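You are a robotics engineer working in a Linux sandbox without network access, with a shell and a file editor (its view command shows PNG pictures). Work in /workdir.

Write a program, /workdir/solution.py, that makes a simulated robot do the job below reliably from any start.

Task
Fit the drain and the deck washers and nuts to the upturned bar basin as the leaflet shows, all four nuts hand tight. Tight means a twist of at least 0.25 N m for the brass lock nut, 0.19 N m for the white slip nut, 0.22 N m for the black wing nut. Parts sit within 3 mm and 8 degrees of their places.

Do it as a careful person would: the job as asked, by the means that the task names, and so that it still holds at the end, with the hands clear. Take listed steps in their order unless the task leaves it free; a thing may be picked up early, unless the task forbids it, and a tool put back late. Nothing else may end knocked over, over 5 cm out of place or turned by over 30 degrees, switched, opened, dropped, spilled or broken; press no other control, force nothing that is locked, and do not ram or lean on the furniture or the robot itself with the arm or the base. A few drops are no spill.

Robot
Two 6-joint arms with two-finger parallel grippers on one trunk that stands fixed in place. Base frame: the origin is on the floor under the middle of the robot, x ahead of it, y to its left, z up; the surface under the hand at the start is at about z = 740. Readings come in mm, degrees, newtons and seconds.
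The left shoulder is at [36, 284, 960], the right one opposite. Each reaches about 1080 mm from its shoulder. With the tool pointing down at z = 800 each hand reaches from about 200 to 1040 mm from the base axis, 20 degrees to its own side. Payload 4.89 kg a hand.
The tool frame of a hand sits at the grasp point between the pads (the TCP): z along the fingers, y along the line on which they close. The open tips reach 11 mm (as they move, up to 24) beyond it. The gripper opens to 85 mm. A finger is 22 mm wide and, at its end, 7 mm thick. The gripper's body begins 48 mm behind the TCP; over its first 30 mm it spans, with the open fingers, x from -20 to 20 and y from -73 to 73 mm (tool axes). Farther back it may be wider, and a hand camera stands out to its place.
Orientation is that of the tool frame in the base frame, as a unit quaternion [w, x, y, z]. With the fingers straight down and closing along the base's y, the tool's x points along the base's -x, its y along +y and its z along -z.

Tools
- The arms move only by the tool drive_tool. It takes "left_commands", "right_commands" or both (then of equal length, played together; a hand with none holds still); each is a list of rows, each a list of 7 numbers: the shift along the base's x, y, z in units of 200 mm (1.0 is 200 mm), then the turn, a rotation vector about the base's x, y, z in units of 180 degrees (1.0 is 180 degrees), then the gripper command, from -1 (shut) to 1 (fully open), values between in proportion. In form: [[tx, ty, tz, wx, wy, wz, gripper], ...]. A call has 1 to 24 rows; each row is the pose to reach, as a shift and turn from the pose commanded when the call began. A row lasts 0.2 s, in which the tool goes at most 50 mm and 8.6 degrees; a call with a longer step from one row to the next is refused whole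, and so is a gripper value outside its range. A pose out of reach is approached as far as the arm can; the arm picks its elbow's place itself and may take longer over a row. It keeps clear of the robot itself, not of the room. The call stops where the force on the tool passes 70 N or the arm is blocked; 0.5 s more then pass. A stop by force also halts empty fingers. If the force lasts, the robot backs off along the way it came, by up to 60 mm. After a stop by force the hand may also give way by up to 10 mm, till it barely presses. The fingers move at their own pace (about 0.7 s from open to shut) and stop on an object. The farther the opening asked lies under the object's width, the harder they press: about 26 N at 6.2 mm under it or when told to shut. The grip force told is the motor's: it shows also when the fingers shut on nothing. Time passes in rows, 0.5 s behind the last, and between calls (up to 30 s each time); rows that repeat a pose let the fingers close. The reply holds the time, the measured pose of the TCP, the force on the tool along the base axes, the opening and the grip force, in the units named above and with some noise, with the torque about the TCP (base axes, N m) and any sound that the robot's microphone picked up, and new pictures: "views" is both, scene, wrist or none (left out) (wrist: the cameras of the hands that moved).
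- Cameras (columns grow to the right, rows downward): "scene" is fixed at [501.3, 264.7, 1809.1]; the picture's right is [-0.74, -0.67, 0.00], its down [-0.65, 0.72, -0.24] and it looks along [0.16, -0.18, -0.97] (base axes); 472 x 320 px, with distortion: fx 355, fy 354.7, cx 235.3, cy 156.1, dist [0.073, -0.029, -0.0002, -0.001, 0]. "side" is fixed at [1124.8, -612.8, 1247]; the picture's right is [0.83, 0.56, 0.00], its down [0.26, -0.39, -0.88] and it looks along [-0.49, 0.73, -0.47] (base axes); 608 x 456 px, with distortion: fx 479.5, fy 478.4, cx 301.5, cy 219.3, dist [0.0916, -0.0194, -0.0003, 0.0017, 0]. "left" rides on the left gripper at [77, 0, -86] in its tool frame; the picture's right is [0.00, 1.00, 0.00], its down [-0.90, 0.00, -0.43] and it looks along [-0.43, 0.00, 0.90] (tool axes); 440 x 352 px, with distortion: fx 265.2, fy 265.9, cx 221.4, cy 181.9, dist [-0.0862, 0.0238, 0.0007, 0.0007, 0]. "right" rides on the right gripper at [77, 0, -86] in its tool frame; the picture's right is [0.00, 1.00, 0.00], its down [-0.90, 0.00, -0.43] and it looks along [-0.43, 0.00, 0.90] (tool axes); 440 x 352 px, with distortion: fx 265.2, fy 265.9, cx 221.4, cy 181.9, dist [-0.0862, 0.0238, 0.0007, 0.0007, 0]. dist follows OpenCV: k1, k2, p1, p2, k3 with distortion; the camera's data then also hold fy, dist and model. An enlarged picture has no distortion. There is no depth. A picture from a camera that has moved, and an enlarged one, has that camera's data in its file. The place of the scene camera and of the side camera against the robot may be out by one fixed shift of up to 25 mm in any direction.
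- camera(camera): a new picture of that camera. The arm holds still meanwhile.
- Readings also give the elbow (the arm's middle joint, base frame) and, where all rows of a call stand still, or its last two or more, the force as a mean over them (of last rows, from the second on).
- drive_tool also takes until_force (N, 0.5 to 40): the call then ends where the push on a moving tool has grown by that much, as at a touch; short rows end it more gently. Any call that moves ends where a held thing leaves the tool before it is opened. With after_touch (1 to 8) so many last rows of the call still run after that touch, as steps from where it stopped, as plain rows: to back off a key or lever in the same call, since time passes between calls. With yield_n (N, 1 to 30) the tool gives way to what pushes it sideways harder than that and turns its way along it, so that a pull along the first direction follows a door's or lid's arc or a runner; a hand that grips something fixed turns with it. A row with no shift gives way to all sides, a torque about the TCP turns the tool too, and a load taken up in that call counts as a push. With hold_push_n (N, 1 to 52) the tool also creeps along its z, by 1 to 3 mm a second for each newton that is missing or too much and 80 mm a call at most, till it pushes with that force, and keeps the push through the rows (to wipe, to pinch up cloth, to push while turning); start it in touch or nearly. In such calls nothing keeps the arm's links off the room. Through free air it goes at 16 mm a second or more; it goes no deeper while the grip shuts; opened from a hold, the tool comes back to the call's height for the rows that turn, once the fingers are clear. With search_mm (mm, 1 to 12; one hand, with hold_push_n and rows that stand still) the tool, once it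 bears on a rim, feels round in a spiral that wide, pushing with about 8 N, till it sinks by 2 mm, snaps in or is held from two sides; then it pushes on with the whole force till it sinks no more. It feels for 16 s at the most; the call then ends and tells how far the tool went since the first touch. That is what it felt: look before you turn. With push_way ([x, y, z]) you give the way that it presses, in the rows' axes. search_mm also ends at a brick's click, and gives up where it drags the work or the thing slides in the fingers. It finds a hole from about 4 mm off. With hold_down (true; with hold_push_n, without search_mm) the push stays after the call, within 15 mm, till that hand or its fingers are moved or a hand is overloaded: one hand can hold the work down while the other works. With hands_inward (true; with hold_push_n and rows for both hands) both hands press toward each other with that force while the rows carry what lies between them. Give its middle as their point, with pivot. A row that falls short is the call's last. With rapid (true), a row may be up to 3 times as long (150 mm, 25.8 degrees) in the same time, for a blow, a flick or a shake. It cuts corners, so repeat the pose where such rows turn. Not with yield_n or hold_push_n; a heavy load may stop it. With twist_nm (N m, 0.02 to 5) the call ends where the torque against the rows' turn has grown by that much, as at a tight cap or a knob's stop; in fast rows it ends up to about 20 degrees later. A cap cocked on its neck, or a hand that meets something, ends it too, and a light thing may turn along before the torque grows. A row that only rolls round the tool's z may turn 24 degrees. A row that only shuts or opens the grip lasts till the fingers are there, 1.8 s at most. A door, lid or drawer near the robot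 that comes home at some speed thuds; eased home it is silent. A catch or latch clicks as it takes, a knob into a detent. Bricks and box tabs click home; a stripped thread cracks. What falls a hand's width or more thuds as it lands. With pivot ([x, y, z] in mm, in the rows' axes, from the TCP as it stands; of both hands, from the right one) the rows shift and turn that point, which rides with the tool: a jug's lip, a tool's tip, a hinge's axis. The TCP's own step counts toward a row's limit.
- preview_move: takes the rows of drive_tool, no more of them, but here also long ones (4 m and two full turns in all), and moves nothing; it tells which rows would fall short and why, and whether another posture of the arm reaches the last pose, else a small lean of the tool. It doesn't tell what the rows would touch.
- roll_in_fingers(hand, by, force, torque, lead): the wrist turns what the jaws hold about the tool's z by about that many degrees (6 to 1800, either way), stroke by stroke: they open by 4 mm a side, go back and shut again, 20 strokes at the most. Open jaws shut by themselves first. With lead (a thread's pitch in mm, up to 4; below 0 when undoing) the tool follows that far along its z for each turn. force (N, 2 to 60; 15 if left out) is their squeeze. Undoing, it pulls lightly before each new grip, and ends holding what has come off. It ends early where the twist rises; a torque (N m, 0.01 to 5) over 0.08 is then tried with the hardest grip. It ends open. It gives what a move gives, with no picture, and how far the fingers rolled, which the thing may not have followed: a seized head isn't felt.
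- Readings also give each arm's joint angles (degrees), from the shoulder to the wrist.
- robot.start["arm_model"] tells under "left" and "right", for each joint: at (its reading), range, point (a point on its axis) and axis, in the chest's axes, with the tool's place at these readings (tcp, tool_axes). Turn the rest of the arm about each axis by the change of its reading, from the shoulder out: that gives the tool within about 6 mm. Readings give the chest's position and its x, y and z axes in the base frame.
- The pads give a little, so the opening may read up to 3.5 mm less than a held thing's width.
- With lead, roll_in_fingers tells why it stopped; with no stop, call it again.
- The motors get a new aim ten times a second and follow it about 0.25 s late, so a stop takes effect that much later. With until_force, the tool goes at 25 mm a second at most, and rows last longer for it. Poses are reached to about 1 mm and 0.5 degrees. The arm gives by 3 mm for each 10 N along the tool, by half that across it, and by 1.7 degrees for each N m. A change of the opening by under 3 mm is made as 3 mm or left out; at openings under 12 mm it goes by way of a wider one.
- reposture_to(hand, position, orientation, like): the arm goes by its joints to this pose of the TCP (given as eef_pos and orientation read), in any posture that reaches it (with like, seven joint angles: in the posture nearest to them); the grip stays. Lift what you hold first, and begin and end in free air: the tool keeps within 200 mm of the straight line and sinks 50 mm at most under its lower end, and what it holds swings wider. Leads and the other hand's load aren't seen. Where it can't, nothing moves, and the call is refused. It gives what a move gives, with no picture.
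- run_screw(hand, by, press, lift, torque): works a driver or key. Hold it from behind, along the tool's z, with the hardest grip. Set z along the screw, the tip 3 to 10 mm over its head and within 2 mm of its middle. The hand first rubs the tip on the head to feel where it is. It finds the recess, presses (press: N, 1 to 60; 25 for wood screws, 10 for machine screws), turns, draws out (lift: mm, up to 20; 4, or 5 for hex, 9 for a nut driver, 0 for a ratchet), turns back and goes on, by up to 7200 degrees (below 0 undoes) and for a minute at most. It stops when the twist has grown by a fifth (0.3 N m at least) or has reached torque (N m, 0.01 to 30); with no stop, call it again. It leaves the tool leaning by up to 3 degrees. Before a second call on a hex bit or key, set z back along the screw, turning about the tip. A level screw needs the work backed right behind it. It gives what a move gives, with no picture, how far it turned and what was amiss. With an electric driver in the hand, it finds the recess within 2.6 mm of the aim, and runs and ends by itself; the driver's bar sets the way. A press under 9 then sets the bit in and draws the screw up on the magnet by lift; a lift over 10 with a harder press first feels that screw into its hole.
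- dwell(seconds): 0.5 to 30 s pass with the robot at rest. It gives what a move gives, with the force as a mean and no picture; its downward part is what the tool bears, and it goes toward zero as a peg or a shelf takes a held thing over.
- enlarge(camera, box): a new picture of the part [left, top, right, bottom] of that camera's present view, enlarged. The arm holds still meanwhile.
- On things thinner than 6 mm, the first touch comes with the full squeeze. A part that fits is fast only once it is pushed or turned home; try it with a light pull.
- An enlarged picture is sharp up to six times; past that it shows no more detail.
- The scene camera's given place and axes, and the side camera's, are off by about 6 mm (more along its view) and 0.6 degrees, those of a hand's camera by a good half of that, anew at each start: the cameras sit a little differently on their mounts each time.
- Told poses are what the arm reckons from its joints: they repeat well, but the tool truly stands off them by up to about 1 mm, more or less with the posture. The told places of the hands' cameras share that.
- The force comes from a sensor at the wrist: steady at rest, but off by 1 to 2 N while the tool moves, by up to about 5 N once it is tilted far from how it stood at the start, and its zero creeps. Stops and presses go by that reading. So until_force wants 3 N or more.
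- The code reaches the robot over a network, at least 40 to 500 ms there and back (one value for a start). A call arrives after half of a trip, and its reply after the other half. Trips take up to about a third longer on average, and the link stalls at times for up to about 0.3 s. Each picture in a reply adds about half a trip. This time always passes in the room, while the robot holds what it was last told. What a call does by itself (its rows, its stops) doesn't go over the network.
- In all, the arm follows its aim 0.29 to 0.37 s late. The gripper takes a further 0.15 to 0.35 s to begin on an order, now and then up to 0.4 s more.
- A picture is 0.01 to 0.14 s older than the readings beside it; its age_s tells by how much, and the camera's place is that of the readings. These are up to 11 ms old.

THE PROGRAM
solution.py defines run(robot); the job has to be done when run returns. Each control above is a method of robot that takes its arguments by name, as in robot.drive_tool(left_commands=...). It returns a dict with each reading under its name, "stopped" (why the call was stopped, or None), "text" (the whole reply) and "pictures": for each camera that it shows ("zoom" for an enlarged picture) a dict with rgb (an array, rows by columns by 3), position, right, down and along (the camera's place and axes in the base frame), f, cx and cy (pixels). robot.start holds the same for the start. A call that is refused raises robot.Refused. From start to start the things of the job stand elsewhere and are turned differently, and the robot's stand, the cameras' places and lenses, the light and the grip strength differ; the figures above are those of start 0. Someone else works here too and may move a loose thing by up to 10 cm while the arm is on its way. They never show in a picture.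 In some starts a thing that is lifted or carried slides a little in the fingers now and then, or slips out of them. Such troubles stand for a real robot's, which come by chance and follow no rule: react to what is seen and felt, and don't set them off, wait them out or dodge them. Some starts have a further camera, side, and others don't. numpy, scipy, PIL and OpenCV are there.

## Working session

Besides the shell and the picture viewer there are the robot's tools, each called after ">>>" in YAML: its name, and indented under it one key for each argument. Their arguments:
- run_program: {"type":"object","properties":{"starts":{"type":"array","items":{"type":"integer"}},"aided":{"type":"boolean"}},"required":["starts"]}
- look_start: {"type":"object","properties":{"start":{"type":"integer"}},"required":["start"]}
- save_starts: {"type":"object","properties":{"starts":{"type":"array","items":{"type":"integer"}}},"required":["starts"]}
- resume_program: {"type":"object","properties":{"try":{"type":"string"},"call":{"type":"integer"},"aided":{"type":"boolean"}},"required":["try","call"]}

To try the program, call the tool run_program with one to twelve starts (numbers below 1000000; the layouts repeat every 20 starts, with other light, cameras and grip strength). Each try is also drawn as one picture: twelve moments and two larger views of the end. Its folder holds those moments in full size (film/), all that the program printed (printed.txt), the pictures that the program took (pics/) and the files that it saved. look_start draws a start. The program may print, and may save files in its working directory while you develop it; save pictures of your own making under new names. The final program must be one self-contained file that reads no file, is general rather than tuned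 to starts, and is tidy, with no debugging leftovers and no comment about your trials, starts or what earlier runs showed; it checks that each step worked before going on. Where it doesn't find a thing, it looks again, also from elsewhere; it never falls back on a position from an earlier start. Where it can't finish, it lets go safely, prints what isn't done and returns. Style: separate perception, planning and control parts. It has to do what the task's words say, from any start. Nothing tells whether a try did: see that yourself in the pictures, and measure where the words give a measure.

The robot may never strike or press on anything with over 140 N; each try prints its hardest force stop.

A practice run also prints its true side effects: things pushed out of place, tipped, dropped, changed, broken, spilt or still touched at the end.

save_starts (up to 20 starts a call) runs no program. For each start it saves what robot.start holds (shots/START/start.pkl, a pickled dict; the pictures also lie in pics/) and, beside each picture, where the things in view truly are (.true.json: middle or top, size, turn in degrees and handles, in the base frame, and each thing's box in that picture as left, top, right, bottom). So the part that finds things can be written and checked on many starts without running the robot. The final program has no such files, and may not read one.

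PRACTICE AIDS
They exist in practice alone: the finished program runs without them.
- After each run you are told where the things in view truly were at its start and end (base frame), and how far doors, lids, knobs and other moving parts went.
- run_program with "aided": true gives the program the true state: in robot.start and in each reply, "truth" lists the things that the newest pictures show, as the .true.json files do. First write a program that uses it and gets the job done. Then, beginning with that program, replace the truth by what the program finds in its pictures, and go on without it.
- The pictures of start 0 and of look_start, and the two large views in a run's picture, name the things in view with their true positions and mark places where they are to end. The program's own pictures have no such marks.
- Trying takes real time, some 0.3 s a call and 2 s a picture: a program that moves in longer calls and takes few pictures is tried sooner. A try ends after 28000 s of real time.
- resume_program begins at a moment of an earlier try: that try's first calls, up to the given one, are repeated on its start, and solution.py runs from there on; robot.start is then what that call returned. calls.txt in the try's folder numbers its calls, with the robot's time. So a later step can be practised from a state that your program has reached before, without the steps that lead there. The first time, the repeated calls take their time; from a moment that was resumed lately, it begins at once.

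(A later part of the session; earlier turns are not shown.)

>>> run_program:
  starts: [303,305,307,309,310,312,314,316]
  aided: true

```text
start 303: the program ran to its end; ended at 956 s after 420 calls; force stops 0; side effects: none; picture: runs/027_start303/film.png
truly, at the start (base frame, mm): upturned bar basin middle [718.0, 96.0, 822.0], turned 98.0 degrees; black drain gasket middle [600.0, 360.0, 754.0], turned -90.0 degrees; red friction ring middle [690.0, 360.0, 753.0], turned -90.0 degrees; white tailpiece washer middle [707.0, 479.0, 754.0], turned -107.0 degrees; chrome tailpiece middle [645.0, -323.0, 790.0], turned -93.0 degrees; steel deck washer middle [608.0, -130.0, 753.0], turned -90.0 degrees; steel deck washer middle [676.0, -130.0, 753.0], turned -90.0 degrees; brass lock nut middle [738.0, 498.0, 746.0], turned 69.0 degrees; white slip nut middle [723.0, -210.0, 748.0], turned -66.0 degrees; black wing nut middle [856.0, 351.0, 758.0], turned 167.0 degrees; black wing nut middle [897.0, -234.0, 758.0], turned 120.0 degrees
truly, at the end (base frame, mm): upturned bar basin middle [718.0, 96.0, 822.0], turned 98.0 degrees; black drain gasket middle [600.0, 360.0, 754.0], turned -90.0 degrees; red friction ring middle [689.0, 311.0, 741.0], turned -67.0 degrees; white tailpiece washer middle [651.0, 445.0, 746.0], turned -96.0 degrees; chrome tailpiece middle [649.0, -320.0, 790.0], turned -113.0 degrees; steel deck washer middle [608.0, -130.0, 753.0], turned -90.0 degrees; steel deck washer middle [676.0, -130.0, 753.0], turned -90.0 degrees; brass lock nut middle [738.0, 498.0, 746.0], turned 69.0 degrees; white slip nut middle [723.0, -210.0, 748.0], turned -66.0 degrees; black wing nut middle [904.0, 336.0, 757.0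], turned -3.0 degrees; black wing nut middle [897.0, -234.0, 758.0], turned 120.0 degrees
[420] 2:- 8:++ 5:- 7:+

start 305: the program ran to its end; ended at 1276 s after 490 calls; force stops 0; side effects: barsink tail on the floor; picture: runs/027_start305/film.png
truly, at the start (base frame, mm): upturned bar basin middle [788.0, -61.0, 822.0], turned -91.0 degrees; black drain gasket middle [641.0, 215.0, 754.0], turned -89.0 degrees; red friction ring middle [736.0, 210.0, 753.0], turned -95.0 degrees; white tailpiece washer middle [562.0, 59.0, 746.0], turned -98.0 degrees; chrome tailpiece middle [560.0, -282.0, 790.0], turned -164.0 degrees; steel deck washer middle [658.0, -280.0, 753.0], turned -90.0 degrees; steel deck washer middle [729.0, -276.0, 753.0], turned -91.0 degrees; brass lock nut middle [709.0, 294.0, 746.0], turned -102.0 degrees; white slip nut middle [678.0, -513.0, 748.0], turned -92.0 degrees; black wing nut middle [900.0, 161.0, 758.0], turned -158.0 degrees; black wing nut middle [809.0, -458.0, 758.0], turned 80.0 degrees
truly, at the end (base frame, mm): upturned bar basin middle [788.0, -61.0, 822.0], turned -91.0 degrees; black drain gasket middle [641.0, 215.0, 754.0], turned -89.0 degrees; red friction ring middle [736.0, 210.0, 753.0], turned -95.0 degrees; white tailpiece washer middle [562.0, 59.0, 746.0], turned -98.0 degrees; chrome tailpiece middle [19.0, -294.0, 20.0], turned 110.0 degrees; steel deck washer middle [666.0, -152.0, 765.0], turned -73.0 degrees; steel deck washer middle [729.0, -276.0, 753.0], turned -91.0 degrees; brass lock nut middle [650.0, 325.0, 746.0], turned 116.0 degrees; white slip nut middle [678.0, -513.0, 748.0], turned -92.0 degrees; black wing nut middle [900.0, 125.0, 757.0], turned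 90.0 degrees; black wing nut middle [809.0, -458.0, 758.0], turned 80.0 degrees
[490] 2:- 8:- 0:- 6:+

start 307: the program ran to its end; ended at 866 s after 367 calls; force stops 0; side effects: barsink locknut was dropped, not set down; barsink tail was dropped, not set down; picture: runs/027_start307/film.png
truly, at the start (base frame, mm): upturned bar basin middle [695.0, 160.0, 822.0], turned -90.0 degrees; black drain gasket middle [600.0, 410.0, 754.0], turned -90.0 degrees; red friction ring middle [690.0, 410.0, 753.0], turned -90.0 degrees; white tailpiece washer middle [548.0, 405.0, 753.0], turned -76.0 degrees; chrome tailpiece middle [813.0, -256.0, 790.0], turned 61.0 degrees; steel deck washer middle [608.0, -80.0, 753.0], turned -90.0 degrees; steel deck washer middle [671.0, -79.0, 753.0], turned -95.0 degrees; brass lock nut middle [720.0, 533.0, 746.0], turned 102.0 degrees; white slip nut middle [911.0, -108.0, 748.0], turned 68.0 degrees; black wing nut middle [751.0, 357.0, 758.0], turned 84.0 degrees; black wing nut middle [790.0, -78.0, 758.0], turned 147.0 degrees
truly, at the end (base frame, mm): upturned bar basin middle [695.0, 160.0, 822.0], turned -90.0 degrees; black drain gasket middle [602.0, 419.0, 754.0], turned -92.0 degrees; red friction ring middle [690.0, 329.0, 751.0], turned -174.0 degrees; white tailpiece washer middle [548.0, 405.0, 753.0], turned -76.0 degrees; chrome tailpiece middle [635.0, -305.0, 790.0], turned -71.0 degrees; steel deck washer middle [608.0, -80.0, 753.0], turned -90.0 degrees; steel deck washer middle [671.0, -79.0, 753.0], turned -95.0 degrees; brass lock nut middle [710.0, 536.0, 746.0], turned 97.0 degrees; white slip nut middle [911.0, -108.0, 748.0], turned 68.0 degrees; black wing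 nut middle [653.0, 449.0, 757.0], turned 52.0 degrees; black wing nut middle [790.0, -78.0, 758.0], turned 147.0 degrees; leaflet middle [1018.0, 246.0, 873.0], turned -95.0 degrees
[367] 2:- 8:++ 5:- 6:+

start 309: the program ran to its end; ended at 1263 s after 469 calls; force stops 0; side effects: none; picture: runs/027_start309/film.png
truly, at the start (base frame, mm): upturned bar basin middle [681.0, 90.0, 822.0], turned -175.0 degrees; black drain gasket middle [600.0, 360.0, 754.0], turned -90.0 degrees; red friction ring middle [740.0, 360.0, 753.0], turned -88.0 degrees; white tailpiece washer middle [528.0, 323.0, 746.0], turned -104.0 degrees; chrome tailpiece middle [848.0, -157.0, 790.0], turned 27.0 degrees; steel deck washer middle [611.0, -128.0, 753.0], turned -88.0 degrees; steel deck washer middle [676.0, -130.0, 753.0], turned -90.0 degrees; brass lock nut middle [659.0, 534.0, 746.0], turned 88.0 degrees; white slip nut middle [805.0, -293.0, 748.0], turned -48.0 degrees; black wing nut middle [804.0, 463.0, 758.0], turned -90.0 degrees; black wing nut middle [664.0, -254.0, 758.0], turned -10.0 degrees
truly, at the end (base frame, mm): upturned bar basin middle [681.0, 90.0, 822.0], turned -175.0 degrees; black drain gasket middle [600.0, 360.0, 754.0], turned -90.0 degrees; red friction ring middle [736.0, 259.0, 749.0], turned -88.0 degrees; white tailpiece washer middle [518.0, 297.0, 746.0], turned 74.0 degrees; chrome tailpiece middle [947.0, -165.0, 760.0], turned 87.0 degrees; steel deck washer middle [611.0, -128.0, 753.0], turned -88.0 degrees; steel deck washer middle [676.0, -130.0, 753.0], turned -90.0 degrees; brass lock nut middle [659.0, 534.0, 746.0], turned 88.0 degrees; white slip nut middle [805.0, -293.0, 748.0], turned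 -48.0 degrees; black wing nut middle [724.0, 460.0, 758.0], turned 179.0 degrees; black wing nut middle [664.0, -254.0, 758.0], turned -10.0 degrees
[469] 2:++ 8:- 5:- 7:-

start 310: the program ran to its end; ended at 1364 s after 572 calls; force stops 0; side effects: barsink wing0 on the floor; barsink fibre is still touched; picture: runs/027_start310/film.png
truly, at the start (base frame, mm): upturned bar basin middle [698.0, 76.0, 822.0], turned -83.0 degrees; black drain gasket middle [600.0, 310.0, 754.0], turned -90.0 degrees; red friction ring middle [686.0, 314.0, 753.0], turned -90.0 degrees; white tailpiece washer middle [615.0, 432.0, 746.0], turned -89.0 degrees; chrome tailpiece middle [741.0, -198.0, 790.0], turned 152.0 degrees; steel deck washer middle [616.0, -177.0, 753.0], turned -91.0 degrees; steel deck washer middle [676.0, -180.0, 753.0], turned -90.0 degrees; brass lock nut middle [636.0, 522.0, 746.0], turned -127.0 degrees; white slip nut middle [766.0, -327.0, 748.0], turned -23.0 degrees; black wing nut middle [834.0, 369.0, 758.0], turned 85.0 degrees; black wing nut middle [829.0, -207.0, 758.0], turned 110.0 degrees
truly, at the end (base frame, mm): upturned bar basin middle [698.0, 76.0, 822.0], turned -83.0 degrees; black drain gasket middle [600.0, 310.0, 754.0], turned -90.0 degrees; red friction ring middle [722.0, 247.0, 786.0], turned -91.0 degrees; white tailpiece washer middle [615.0, 432.0, 746.0], turned -89.0 degrees; chrome tailpiece middle [649.0, -379.0, 790.0], turned 22.0 degrees; steel deck washer middle [614.0, -177.0, 753.0], turned -92.0 degrees; steel deck washer middle [676.0, -181.0, 753.0], turned -90.0 degrees; brass lock nut middle [636.0, 522.0, 746.0], turned -127.0 degrees; white slip nut middle [766.0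, -327.0, 748.0], turned -23.0 degrees; black wing nut middle [820.0, 501.0, 17.0], turned 150.0 degrees; black wing nut middle [829.0, -207.0, 758.0], turned 110.0 degrees; leaflet middle [1020.0, 51.0, 873.0], turned -83.0 degrees
[572] 2:+- 8:++ 5:+ 7:cannot

start 312: the program crashed; ended at 981 s after 449 calls; force stops 0; side effects: barsink hat is still touched; picture: runs/027_start312/film.png
truly, at the start (base frame, mm): upturned bar basin middle [705.0, 137.0, 822.0], turned -90.0 degrees; black drain gasket middle [600.0, 410.0, 754.0], turned -90.0 degrees; red friction ring middle [752.0, 413.0, 753.0], turned -93.0 degrees; white tailpiece washer middle [554.0, 398.0, 752.0], turned -69.0 degrees; chrome tailpiece middle [624.0, -250.0, 790.0], turned 48.0 degrees; steel deck washer middle [609.0, -84.0, 753.0], turned -89.0 degrees; steel deck washer middle [676.0, -80.0, 753.0], turned -90.0 degrees; brass lock nut middle [692.0, 496.0, 746.0], turned -14.0 degrees; white slip nut middle [883.0, -261.0, 748.0], turned 67.0 degrees; black wing nut middle [501.0, 490.0, 758.0], turned -28.0 degrees; black wing nut middle [842.0, -85.0, 758.0], turned 86.0 degrees
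truly, at the end (base frame, mm): upturned bar basin middle [705.0, 137.0, 822.0], turned -90.0 degrees; black drain gasket middle [600.0, 410.0, 754.0], turned -90.0 degrees; red friction ring middle [752.0, 413.0, 753.0], turned -93.0 degrees; white tailpiece washer middle [553.0, 399.0, 788.0], turned -69.0 degrees; chrome tailpiece middle [650.0, -200.0, 790.0], turned 145.0 degrees; steel deck washer middle [560.0, -170.0, 741.0], turned -87.0 degrees; steel deck washer middle [675.0, -84.0, 753.0], turned -87.0 degrees; brass lock nut middle [692.0, 496.0, 746.0], turned -14.0 degrees; white slip nut middle [883.0, -261.0, 748.0], turned 67.0 degrees; black wing nut middle [501.0, 490.0, 758.0], turned -28.0 degrees; black wing nut middle [646.0, -40.0, 765.0], turned 120.0 degrees
Traceback (most recent call last):
  File "solution.py", line 2090, in run
    try: drop(job,arm,step,rng)
         ~~~~^^^^^^^^^^^^^^^^^^
  File "solution.py", line 2049, in drop
    goal=sighting_pose(job.scene,arm.kinematics,arm.held,post,step,plan[0])
                                                                   ~~~~^^^
TypeError: 'NoneType' object is not subscriptable

start 314: the program ran to its end; ended at 1412 s after 571 calls; force stops 0; side effects: none; picture: runs/027_start314/film.png
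truly, at the start (base frame, mm): upturned bar basin middle [805.0, -59.0, 822.0], turned -96.0 degrees; black drain gasket middle [647.0, 207.0, 754.0], turned -93.0 degrees; red friction ring middle [766.0, 210.0, 753.0], turned -97.0 degrees; white tailpiece washer middle [914.0, 199.0, 746.0], turned -12.0 degrees; chrome tailpiece middle [842.0, -372.0, 790.0], turned -20.0 degrees; steel deck washer middle [655.0, -275.0, 753.0], turned -90.0 degrees; steel deck washer middle [725.0, -277.0, 753.0], turned -90.0 degrees; brass lock nut middle [556.0, 198.0, 746.0], turned -12.0 degrees; white slip nut middle [796.0, -528.0, 748.0], turned -158.0 degrees; black wing nut middle [721.0, 421.0, 758.0], turned -21.0 degrees; black wing nut middle [883.0, -284.0, 758.0], turned -5.0 degrees
truly, at the end (base frame, mm): upturned bar basin middle [805.0, -59.0, 822.0], turned -96.0 degrees; black drain gasket middle [647.0, 207.0, 754.0], turned -93.0 degrees; red friction ring middle [766.0, 210.0, 753.0], turned -97.0 degrees; white tailpiece washer middle [914.0, 199.0, 746.0], turned -12.0 degrees; chrome tailpiece middle [650.0, -499.0, 790.0], turned 14.0 degrees; steel deck washer middle [667.0, -206.0, 749.0], turned -77.0 degrees; steel deck washer middle [725.0, -277.0, 753.0], turned -90.0 degrees; brass lock nut middle [556.0, 198.0, 746.0], turned -12.0 degrees; white slip nut middle [747.0, -470.0, 748.0], turned -35.0 degrees; black wing nut middle [721.0, 421.0, 758.0], turned -21.0 degrees; black wing nut middle [650.0, -379.0, 758.0], turned -178.0 degrees
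[571] 2:++ 8:++ 0:- 9:+

start 316: the program ran to its end; ended at 1073 s after 428 calls; force stops 1, the hardest at 70 N; side effects: none; picture: runs/027_start316/film.png
truly, at the start (base frame, mm): upturned bar basin middle [789.0, 72.0, 822.0], turned 173.0 degrees; black drain gasket middle [650.0, 310.0, 754.0], turned -90.0 degrees; red friction ring middle [740.0, 310.0, 753.0], turned -90.0 degrees; white tailpiece washer middle [820.0, 428.0, 746.0], turned 138.0 degrees; chrome tailpiece middle [613.0, -336.0, 790.0], turned -112.0 degrees; steel deck washer middle [658.0, -180.0, 753.0], turned -90.0 degrees; steel deck washer middle [726.0, -180.0, 753.0], turned -90.0 degrees; brass lock nut middle [981.0, 431.0, 746.0], turned -174.0 degrees; white slip nut middle [876.0, -168.0, 748.0], turned -36.0 degrees; black wing nut middle [729.0, 473.0, 758.0], turned 82.0 degrees; black wing nut middle [825.0, -279.0, 758.0], turned -72.0 degrees
truly, at the end (base frame, mm): upturned bar basin middle [789.0, 72.0, 822.0], turned 173.0 degrees; black drain gasket middle [650.0, 310.0, 754.0], turned -90.0 degrees; red friction ring middle [637.0, 517.0, 741.0], turned 175.0 degrees; white tailpiece washer middle [820.0, 428.0, 746.0], turned 138.0 degrees; chrome tailpiece middle [650.0, -306.0, 790.0], turned 57.0 degrees; steel deck washer middle [658.0, -180.0, 753.0], turned -90.0 degrees; steel deck washer middle [732.0, -122.0, 741.0], turned -98.0 degrees; brass lock nut middle [981.0, 431.0, 746.0], turned -174.0 degrees; white slip nut middle [742.0, -334.0, 748.0], turned -22.0 degrees; black wing nut middle [650.0, 415.0, 758.0], turned 177.0 degrees; black wing nut middle [825.0, -279.0, 758.0], turned -72.0 degrees
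[428] 2:++ 8:++ 0:- 9:+
```

```bash
cd /workdir/runs && for s in 303 305 307 309; do echo == $s; sed -n '/calibrated right/,$p' 027_start$s/log.txt | grep -E "TRUTH|TROUBLE|inspect|aside|put |ends|STOP" | sed 's/ F \[.*//; s/steel deck //g; s/black //g; s/chrome //g; s/white //g; s/friction //g' | awk '!/inspect/ || !seen[$4 $5 $6]++' | cut -c1-210 | head -34; done
```

```text
== 303
[99 180s] TRUTH dropped wing nut row 1 (([908. 338. 757.], 95), ([ 897. -234.  758.], 0))
[107 192s] inspect [913.8 335.9 740. ] ((wing nut, [907.7 336.8 758.2], 95.06, -86.64, 0.74), (wing nut, [909.1 337.8 766.3], 99.23, -81.41, 0.41))
[111 200s] inspect [907.7 336.8 740. ] ((wing nut, [903.2 336.2 758. ], 93.76, -88.32, 0.42), (wing nut, [909.8 338.2 778.3], 84.38, 98.90, 0.48))
[111 200s] aside wing nut [909.8 338.2 778.3] 84.38 left Grasp(yaw=-81.09700345712281, pitch=45.0, opening=50.0, shallow=0.0, cost=-1.8006745966322297)
[120 218s] TROUBLE the fingers missed the wing nut
[128 240s] inspect [952.2 244.6 740. ] ()
[130 244s] inspect [749.3 361.7 740. ] ()
[137 257s] inspect [954.  305.6 740. ] ((wing nut, [929.1 332.2 759.2], 15.27, -168.82, 0.23), (wing nut, [916.3 331.4 771.9], 94.50, 2.23, 0.49))
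[141 266s] inspect [916.3 331.4 740. ] ((wing nut, [903.5 335.5 758. ], 94.96, -89.09, 0.82), (wing nut, [903.5 335.5 758.3], 94.91, -89.01, 0.82))
[141 266s] aside wing nut [903.5 335.5 758. ] 94.96 left Grasp(yaw=90.9111615521374, pitch=45.0, opening=44.0, shallow=4.0, cost=16.356575434883297)
[148 282s] TROUBLE the fingers met something on their way to the wing nut
[153 299s] inspect [884.5 335.2 740. ] ((wing nut, [902.9 335.1 756. ], 94.25, -89.49, 0.65), (wing nut, [897.6 333.8 776.7], 93.41, -89.79, 0.54))
[158 307s] inspect [902.9 335.1 740. ] ((wing nut, [902.4 335.1 755.5], 94.35, -89.03, 0.71), (wing nut, [904.3 336.3 769.9], 94.82, 90.09, 0.51))
[158 307s] aside wing nut [902.4 335.1 755.5] 94.35 left Grasp(yaw=90.96988021094, pitch=45.0, opening=44.0, shallow=4.0, cost=20.674997583473676)
[165 326s] TROUBLE the fingers met something on their way to the wing nut
[173 347s] inspect [884.1 335.6 740. ] ((wing nut, [903.  335.1 756.5], 94.13, -89.23, 0.68), (wing nut, [901.2 332.8 780.4], 90.86, 89.38, 0.46))
[177 354s] inspect [903.  335.1 740. ] ((wing nut, [902.6 335.7 757.7], 95.31, -88.92, 0.77), (wing nut, [900.9 335.9 771. ], 94.18, -89.76, 0.46))
[177 354s] aside wing nut [902.6 335.7 757.7] 95.31 left Grasp(yaw=91.08286408051953, pitch=45.0, opening=44.0, shallow=4.0, cost=23.84237892338016)
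[185 374s] TROUBLE the fingers met something on their way to the wing nut
[186 374s] TRUTH failed (([904. 336. 757.], 95), ([ 897. -234.  758.], 0))
[202 411s] TRUTH dropped tailpiece row 2 (([ 645. -322.  790.], 0))
[220 443s] TRUTH dropped tailpiece row 3 (([ 727. -304.  760.], 91))
[225 452s] inspect [ 731.7 -304.6  740. ] ((tailpiece, [ 726.7 -304.5  761.3], 88.82, 12.42, 0.38), (tailpiece, [ 725.9 -304.3  766.6], 87.10, -168.00, 0.40))
[225 452s] ends 1.32
[225 452s] ends 0.81
[230 460s] inspect [ 725.9 -304.3  740. ] ((tailpiece, [ 726.9 -303.5  758.1], 91.13, 10.87, 0.46), (tailpiece, [ 727.5 -320.5  771.6], 90.04, 11.52, 0.34))
[230 460s] ends 1.30
[230 460s] ends 1.17
[230 460s] aside tailpiece [ 726.9 -303.5  758.1] 91.13 right Grasp(yaw=10.87223101268171, pitch=-45.0, opening=65.0, shallow=0.0, cost=-6.318796149788638)
[242 494s] put [ 650. -320.  790.] 0 0.3 p [ 639.2 -320.1  805.6] yaw 0.00
[262 528s] put [ 650. -320.  790.] 0 -0.6 p [ 650.  -320.3  833.8] yaw -0.12
[283 575s] TRUTH dropped red ring row 1 (([689. 311. 741.], 0))
[301 621s] TROUBLE the fingers missed the red ring
[319 679s] TROUBLE the fingers missed the red ring
== 305
[93 200s] TRUTH dropped wing nut row 6 (([900. 125. 757.], 95), ([ 809. -458.  758.], 0))
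[100 217s] inspect [901.3 119.9 740. ] ((wing nut, [899.7 124.9 757.5], 95.42, 0.12, 0.81), (wing nut, [903.7 122.5 777. ], 98.40, 83.83, 0.43))
[104 227s] inspect [899.7 124.9 740. ] ((wing nut, [899.8 125.2 757.1], 95.34, 0.37, 0.80), (wing nut, [901.3 124.9 769.6], 92.78, 0.07, 0.49))
[104 227s] TROUBLE no way was found to take the wing nut
[108 243s] inspect [899.8 125.2 740. ] ((wing nut, [900.1 125.4 755.6], 94.01, 0.19, 0.79), (wing nut, [900.9 125.3 769.1], 94.07, 0.03, 0.51))
[108 243s] TROUBLE no way was found to take the wing nut
[114 263s] inspect [900.1 125.4 740. ] ((wing nut, [899.8 125.3 756.5], 94.88, 0.28, 0.73), (wing nut, [899.8 125.1 757.2], 95.19, 0.25, 0.75))
[114 263s] TROUBLE no way was found to take the wing nut
[119 281s] inspect [899.8 125.1 740. ] ((wing nut, [899.7 125.3 756.6], 95.36, 0.24, 0.81), (wing nut, [900.8 125.5 770.5], 94.54, 0.21, 0.45))
[119 281s] TROUBLE no way was found to take the wing nut
[120 281s] TRUTH failed (([900. 125. 757.], 95), ([ 809. -458.  758.], 0))
[136 323s] TRUTH dropped tailpiece row 3 (([  19. -294.   20.], 91))
[267 615s] inspect [ 619.2 -157.4  740. ] ((tailpiece, [ 638.9 -160.5  763.9], 94.05, 88.52, 0.34), (tailpiece, [ 637.8 -157.2  776.2], 92.87, 88.40, 0.32))
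[267 615s] ends 2.37
[267 615s] ends 2.47
[271 626s] inspect [ 638.9 -160.5  748. ] ((tailpiece, [ 642.6 -163.4  767.7], 89.10, 86.50, 0.21), (tailpiece, [ 643.7 -160.6  779. ], 88.14, 88.44, 0.29))
[271 626s] ends 2.59
[271 626s] aside tailpiece [ 643.7 -160.6  779. ] 88.14 right Grasp(yaw=-91.56300561718126, pitch=45.0, opening=65.0, shallow=4.0, cost=8.840032018710081)
[281 654s] TROUBLE the fingers missed the tailpiece
[314 752s] inspect [797.9  89.8 748. ] ((tailpiece, [818.6 108.  799.6], 43.26, 6.15, 0.11), (tailpiece, [833.2  61.  780.2], 89.94, -178.15, 0.14))
[330 790s] inspect [ 481.  -364.8  740. ] ((tailpiece, [ 474.3 -344.1  767. ], 97.78, 88.81, 0.39), (tailpiece, [ 471.7 -344.1  776.2], 94.80, 89.08, 0.43))
[330 790s] ends 1.53
[330 790s] ends 1.51
[334 797s] inspect [ 471.7 -344.1  740. ] ((tailpiece, [ 466.  -328.6  762.1], 89.13, 90.13, 0.34), (tailpiece, [ 463.5 -327.4  779.3], 95.50, 89.14, 0.40))
[334 797s] ends 1.63
[334 797s] ends 1.60
[334 797s] aside tailpiece [ 463.5 -327.4  779.3] 95.50 right Grasp(yaw=-90.86044263983854, pitch=45.0, opening=65.0, shallow=0.0, cost=2.0143407106639755)
[343 819s] TROUBLE the fingers missed the tailpiece
[348 852s] inspect [ 449.9 -266.5  740. ] ((tailpiece, [ 448.3 -238.4  765.5], 92.06, -89.76, 0.35), (tailpiece, [ 447.  -241.3  773.1], 90.10, -90.01, 0.30))
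[348 852s] ends 1.92
[348 852s] ends 1.90
[352 859s] inspect [ 448.3 -238.4  740. ] ((tailpiece, [ 447.9 -246.5  760.7], 90.58, 89.82, 0.33), (tailpiece, [ 445.5 -243.   774.3], 92.26, 89.46, 0.33))
[352 859s] ends 1.65
[352 859s] ends 1.63
== 307
[91 154s] TRUTH dropped wing nut row 6 (([720. 334. 760.], 80), ([790. -78. 758.], 0))
[97 162s] inspect [722.6 330.9 740. ] ((wing nut, [719.  333.3 757.8], 82.23, -75.84, 0.60), (wing nut, [715.3 334.4 771.3], 89.74, -77.73, 0.39))
[101 169s] inspect [719.  333.3 740. ] ((wing nut, [722.3 333.1 750.4], 92.56, 108.12, 0.48), (wing nut, [719.8 333.3 770.5], 83.08, -73.28, 0.58))
[101 169s] aside wing nut [719.8 333.3 770.5] 83.08 left Grasp(yaw=106.72138605205123, pitch=0.0, opening=58.0, shallow=0.0, cost=2.153666013947996)
[113 200s] put [620. 505. 758.] 90 10.2 p [616.7 505.  783.9] yaw 0.00
[121 212s] inspect [620. 505. 740.] ((wing nut, [617.9 510.2 750.4], 84.42, 0.94, 0.65), (wing nut, [619.1 508.2 773.1], 92.95, -89.42, 0.43))
[121 212s] aside wing nut [619.1 508.2 773.1] 92.95 left Grasp(yaw=90.57554257537777, pitch=45.0, opening=58.0, shallow=0.0, cost=-4.990407623743704)
[130 239s] STOP stopped in row 20 (left hand): the held thing left the tool; the commanded pose is now the measured one 21.60 85.20
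[131 241s] TROUBLE the wing nut slipped out of the left hand
[132 248s] STOP stopped in row 1 (left hand): the held thing left the tool; the commanded pose is now the measured one 21.60 85.20
[132 248s] TROUBLE the left arm fell short of its pose
[141 267s] inspect [698.1 214.5 868. ] ()
[146 273s] inspect [626.  444.9 740. ] ((wing nut, [649.2 448.8 767.9], 89.73, -31.70, 0.33), (wing nut, [645.6 444.6 773.8], 93.45, -128.63, 0.38))
[151 281s] inspect [645.6 444.6 740. ] ((wing nut, [651.9 445.5 762.8], 92.99, 141.94, 0.46), (wing nut, [651.3 446.1 766. ], 86.94, 141.61, 0.44))
[151 281s] aside wing nut [651.9 445.5 762.8] 92.99 left Grasp(yaw=-38.06134285058533, pitch=45.0, opening=44.0, shallow=4.0, cost=10.565727575744372)
[159 299s] TROUBLE the fingers met something on their way to the wing nut
[168 320s] inspect [625.3 452.8 740. ] ((wing nut, [652.4 448.6 756.8], 90.57, -42.35, 0.48), (wing nut, [644.  448.3 776.4], 90.22, 135.48, 0.32))
[173 327s] inspect [652.4 448.6 740. ] ((wing nut, [652.7 449.3 757.2], 95.79, -39.66, 0.71), (wing nut, [654.8 449.3 777.9], 85.22, 141.16, 0.44))
[173 327s] TROUBLE no way was found to take the wing nut
[174 327s] TRUTH failed (([653. 449. 757.], 95), ([790. -78. 758.], 0))
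[190 366s] TRUTH dropped tailpiece row 2 (([ 887. -279.  760.], 91))
[195 375s] inspect [ 890.9 -279.6  740. ] ((tailpiece, [ 885.1 -278.7  761.8], 91.01, -17.39, 0.50), (tailpiece, [ 884.8 -278.2  766.9], 87.89, 162.15, 0.42))
[195 375s] ends 1.23
[195 375s] ends 0.83
[200 383s] inspect [ 885.1 -278.7  740. ] ((tailpiece, [ 886.6 -279.1  761.7], 88.14, 162.14, 0.47), (tailpiece, [ 885.4 -279.   772.5], 90.01, 162.13, 0.33))
[200 383s] ends 0.77
[200 383s] ends 0.77
[200 383s] aside tailpiece [ 886.6 -279.1  761.7] 91.86 right Grasp(yaw=-17.86119358766834, pitch=0.0, opening=65.0, shallow=0.0, cost=-6.202313440205527)
[212 414s] put [ 650. -275.  761.] 90 1.3 p [ 654.6 -275.2  777.8] yaw 0.00
[220 426s] inspect [ 650. -275.  740.] ((tailpiece, [ 649.7 -277.1  761.4], 86.62, 179.65, 0.43), (tailpiece, [ 649.2 -282.7  773.6], 92.94, 179.11, 0.35))
[220 426s] ends 0.81
[220 426s] ends 0.80
[220 426s] aside tailpiece [ 649.7 -277.1  761.4] 93.38 right Grasp(yaw=-0.3488790013976484, pitch=-45.0, opening=65.0, shallow=0.0, cost=-3.494185349976706)
[232 461s] put [ 650. -275.  790.] 0 -0.4 p [ 638.4 -274.8  804.4] yaw -0.30
== 309
[80 164s] TROUBLE the wing nut is not where it was
[100 224s] TRUTH dropped wing nut row 4 (([939. 430. 756.], 95), ([ 664. -254.  758.], 0))
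[105 235s] inspect [941.9 425.1 740. ] ((wing nut, [937.4 431.8 764.9], 94.12, -68.92, 0.36), (wing nut, [935.9 430.5 776.4], 93.60, -67.77, 0.45))
[109 248s] inspect [935.9 430.5 740. ] ((wing nut, [939.7 430.7 756. ], 94.86, 116.68, 0.63), (wing nut, [936.7 431.3 772.3], 88.76, -65.30, 0.35))
[109 248s] aside wing nut [939.7 430.7 756. ] 94.86 left Grasp(yaw=-63.32412340500093, pitch=45.0, opening=58.0, shallow=0.0, cost=-0.5430418432736948)
[121 289s] put [800. 445. 758.] 0 2.7 p [798.7 433.2 772.9] yaw -100.17
[141 341s] TRUTH dropped wing nut row 3 (([868. 454. 757.], 95), ([ 664. -254.  758.], 0))
[146 351s] inspect [869.8 453.6 740. ] ((wing nut, [868.  454.4 755.3], 93.90, -175.26, 0.71), (wing nut, [865.4 453.6 769.8], 92.51, -176.15, 0.55))
[150 359s] inspect [868.  454.4 740. ] ((wing nut, [868.2 454.6 755.3], 94.92, -175.31, 0.68), (wing nut, [868.2 455.7 768.7], 83.75, 8.06, 0.49))
[150 359s] aside wing nut [868.2 454.6 755.3] 94.92 left Grasp(yaw=4.691793560839102, pitch=45.0, opening=58.0, shallow=0.0, cost=-5.596162152148097)
[162 397s] put [725. 460. 758.] 0 2.3 p [733.5 450.2 772.1] yaw -49.97
[182 454s] put [725. 460. 758.] 0 -0.0 p [724.8 460.5 783.4] yaw 0.34
[201 494s] TRUTH dropped tailpiece row 1 (([ 947. -165.  760.], 91))
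[206 508s] inspect [ 952.1 -164.1  740. ] ((tailpiece, [ 947.2 -165.4  758.9], 90.01, -4.82, 0.54), (tailpiece, [ 950.5 -163.8  771.1], 91.26, 176.60, 0.31))
[206 508s] ends 1.22
[206 508s] ends 0.80
[210 522s] inspect [ 947.2 -165.4  740. ] ((tailpiece, [ 947.8 -165.2  760.2], 91.33, -4.89, 0.49), (tailpiece, [ 949.3 -164.9  768. ], 86.65, 175.22, 0.45))
[210 522s] ends 1.26
[210 522s] ends 0.81
[210 522s] TROUBLE no way was found to take the tailpiece
[214 546s] inspect [ 947.8 -165.2  740. ] ((tailpiece, [ 947.5 -165.5  759.7], 87.82, -4.34, 0.48), (tailpiece, [ 949.4 -165.1  768.3], 88.13, 175.30, 0.48))
[214 546s] ends 1.28
[214 546s] ends 0.80
[214 546s] TROUBLE no way was found to take the tailpiece
[218 570s] inspect [ 947.5 -165.5  740. ] ((tailpiece, [ 946.4 -168.6  761. ], 89.91, -9.01, 0.33), (tailpiece, [ 949.6 -165.1  769.2], 87.04, 175.33, 0.42))
[218 570s] ends 1.23
[218 570s] ends 0.83
[218 570s] TROUBLE no way was found to take the tailpiece
[222 594s] inspect [ 949.6 -165.1  740. ] ((tailpiece, [ 947.2 -165.5  758.4], 89.86, -4.58, 0.49), (tailpiece, [ 949.7 -165.   768.9], 85.82, 175.17, 0.46))
[222 594s] ends 1.27
[222 594s] ends 0.82
[222 594s] TROUBLE no way was found to take the tailpiece
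[223 594s] TRUTH failed (([ 947. -165.  760.], 91))
[243 658s] TRUTH dropped red ring row 6 (([737. 261. 749.], 16))
```

```bash
cd /workdir && ls && wc -l src/*.py && cat src/00_head.py src/10_geometry.py
```

```text
__pycache__
dev
pics
runs
shots
solution.py
src
src_024
src_old
start0
tmp
   97 src/00_head.py
   86 src/10_geometry.py
  477 src/20_perception.py
  474 src/30_planning.py
  148 src/40_control.py
  283 src/50_job.py
  413 src/60_fitter.py
   15 src/90_run.py
 1993 total
"""Fit the deck washers, the wing nuts and the drain to an upturned bar basin, as its leaflet shows.

The file has five parts: the catalogue of things, geometry, perception, planning and control,
and at the end the job that ties them together.  Lengths are in mm and angles in degrees.
"""
from collections import Counter
from contextlib import suppress
from dataclasses import dataclass, field
from functools import lru_cache
from itertools import chain, combinations, product

import cv2
import numpy as np
from numpy.lib.stride_tricks import sliding_window_view
from scipy.optimize import least_squares
from scipy.spatial.transform import Rotation

# ======================================================================================
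# Catalogue
# ======================================================================================

TABLE_Z = 740.0
RAIL_HEIGHT, RAIL_HALF_WIDTH = 12.0, 14.0

# The basin, about its drain: u runs toward the tap shanks, v across; heights are over the table.
DECK_U, DECK_V, DECK_HEIGHT = (-123.0, 207.0), 160.0, 8.0
BOWL_U, BOWL_V, BOWL_HEIGHT = 102.0, 143.0, 128.0
SHANK_U, SHANK_V = 166.8, 75.0
THREAD_PITCH, THREAD_LENGTH = 2.0, 8.5
DRAIN_RIM = 3.0         # the rim stands this far over the bore

SEAT_TOLERANCE = 2.5
TWIST_AIM, TWIST_LEAST = 2.0, 1.35      # multiples of the twist at which a nut is tight


@dataclass(frozen=True, eq=False)
class Kind:
    """A round thing.  Its place is the middle of its top face."""
    name: str
    edges: tuple            # radii of the edges of the top face
    face: float             # a radius at which the face shows its colour
    tint: str
    height: float
    radius: float           # where it is widest
    width: float = 0.0      # where it is gripped
    depth: float = 0.0      # how far the finger tips go below the top face
    offset: float = 0.0     # how far from its middle it is gripped: a soft ring is taken by its wall
    touch: float = 0.0      # the opening at which both finger tips stand on its top face
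    rail: float = 0.0       # how far the rail on which it is laid out may run to either side of it
    flange: tuple = ()      # the radius and the thickness of a flange round its foot
    wings: float = 0.0      # how far down from its top face its wings reach

    @property
    def topples(self):
        return self.height > self.radius

    @property
    def lying_height(self):
        """How high over the table its top is before it is taken."""
        return self.height + (RAIL_HEIGHT if self.rail else 0.0)


DECK_WASHER = Kind("steel deck washer", (21.0, 11.1), 16.0, "steel", 2.0, 21.0, 42.0, 6.0, touch=29.0, rail=45.0)
WING_NUT = Kind("black wing nut", (15.0, 10.9), 13.0, "black", 36.0, 22.0, 30.0, 16.0, touch=18.0,
                flange=(18.0, 4.0), wings=24.0)
GASKET = Kind("black drain gasket", (29.0, 23.45), 26.2, "black", 4.0, 29.0, 8.2, 4.0, 24.9, touch=49.5, rail=45.0)
RED_RING = Kind("red friction ring", (29.0, 23.5), 26.2, "red", 2.0, 29.0, 58.0, 6.0, touch=49.5, rail=110.0)
LOCK_NUT = Kind("brass lock nut", (28.5, 24.4), 26.4, "brass", 13.0, 29.5, 57.0, 9.5, touch=49.5)
TAIL_WASHER = Kind("white tailpiece washer", (15.0, 12.9), 14.0, "white", 12.0, 18.0, 30.0, 6.0, flange=(18.0, 4.0))
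TAILPIECE = Kind("chrome tailpiece", (18.4, 16.4), 17.4, "chrome", 100.0, 19.0, 37.0, 28.0, flange=(21.0, 2.0))
SLIP_NUT = Kind("white slip nut", (27.0, 19.4), 23.2, "white", 17.0, 28.0, 54.0, 12.0, touch=45.0)
DRAIN = Kind("drain", (12.9,), 16.0, "steel bore", 161.0, 22.5)
SHANK = Kind("tap shank", (6.45,), 8.2, "brass bore", 36.0, 10.5)


@dataclass(frozen=True, eq=False)
class Step:
    """One line of the leaflet.  Heights are those of the part's foot over the table."""
    kind: Kind
    post: Kind              # what the part goes on to
    entry: float            # where it meets that
    carry: float            # how far down the fingers have to take it at least
    seat: float             # where it ends
    twist: float = 0.0      # N m at which a nut is tight
    shank: int = 0          # on which of the two


LEAFLET = [Step(DECK_WASHER, SHANK, 36.0, 26.0, 8.0, shank=0),
           Step(DECK_WASHER, SHANK, 36.0, 26.0, 8.0, shank=1),
           Step(WING_NUT, SHANK, 36.0, 20.0, 10.0, 0.22, shank=0),
           Step(WING_NUT, SHANK, 36.0, 20.0, 10.0, 0.22, shank=1),
           Step(GASKET, DRAIN, 164.0, 172.0, 128.0),
           Step(RED_RING, DRAIN, 164.0, 142.0, 132.0),
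           Step(LOCK_NUT, DRAIN, 164.0, 147.5, 134.0, 0.25),
           Step(TAIL_WASHER, DRAIN, 164.0, 163.0, 161.0),
           Step(TAILPIECE, TAIL_WASHER, 173.0, 167.0, 165.0),
           Step(SLIP_NUT, TAILPIECE, 265.0, 210.0, 154.5, 0.19)]

# ======================================================================================
# Geometry
# ======================================================================================

UP = np.array([0.0, 0.0, 1.0])


def unit(vector):
    vector = np.asarray(vector, float)
    return vector / np.linalg.norm(vector, axis=-1, keepdims=True)


def rotation(rotvec):
    return cv2.Rodrigues(np.radians(np.asarray(rotvec, float)))[0]


def rotvec_of(matrix):
    return Rotation.from_matrix(matrix).as_rotvec(degrees=True)


def angle_between(a, b):
    return float(np.degrees(np.arctan2(np.linalg.norm(np.cross(a, b)), np.dot(a, b))))


def swing(a, b):
    """The smallest rotation that takes direction a to direction b."""
    normal = np.cross(a, b)
    if np.linalg.norm(normal) < 1e-9:
        return np.eye(3)
    return rotation(unit(normal) * angle_between(a, b))


def heading(vector):
    return float(np.degrees(np.arctan2(vector[1], vector[0])))


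def direction(yaw):
    return np.array([np.cos(np.radians(yaw)), np.sin(np.radians(yaw)), 0.0])


def wrap(angle, period=360.0):
    return (angle + period / 2) % period - period / 2


def flat_distance(a, b):
    return float(np.hypot(a[0] - b[0], a[1] - b[1]))


def tool_axes(yaw, pitch=0.0):
    """The tool pointing down, its fingers raised by pitch toward yaw, its camera trailing."""
    return rotation(yaw * UP) @ rotation([0.0, -pitch, 0.0]) @ np.diag([-1.0, 1.0, -1.0])


@dataclass(frozen=True, eq=False)
class Pose:
    """A frame: its origin and its axes (as columns) in the base frame."""
    p: np.ndarray
    R: np.ndarray

    def to_base(self, points):
        return np.asarray(points, float) @ self.R.T + self.p

    def to_local(self, points):
        return (np.asarray(points, float) - self.p) @ self.R

    def then(self, other):
        """The other pose, given in this frame, in the base frame."""
        return Pose(self.to_base(other.p), self.R @ other.R)

    def inverse(self):
        return Pose(-self.p @ self.R, self.R.T)

    def shifted(self, by):
        return Pose(self.p + by, self.R)

    def turned(self, matrix, about):
        return Pose(about + matrix @ (self.p - about), matrix @ self.R)

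    def near(self, other):
        return np.linalg.norm(other.p - self.p) < 0.5 and np.linalg.norm(other.R - self.R) < 0.005

    @property
    def yaw(self):
        return heading(self.R[:, 1]) - 90.0
```

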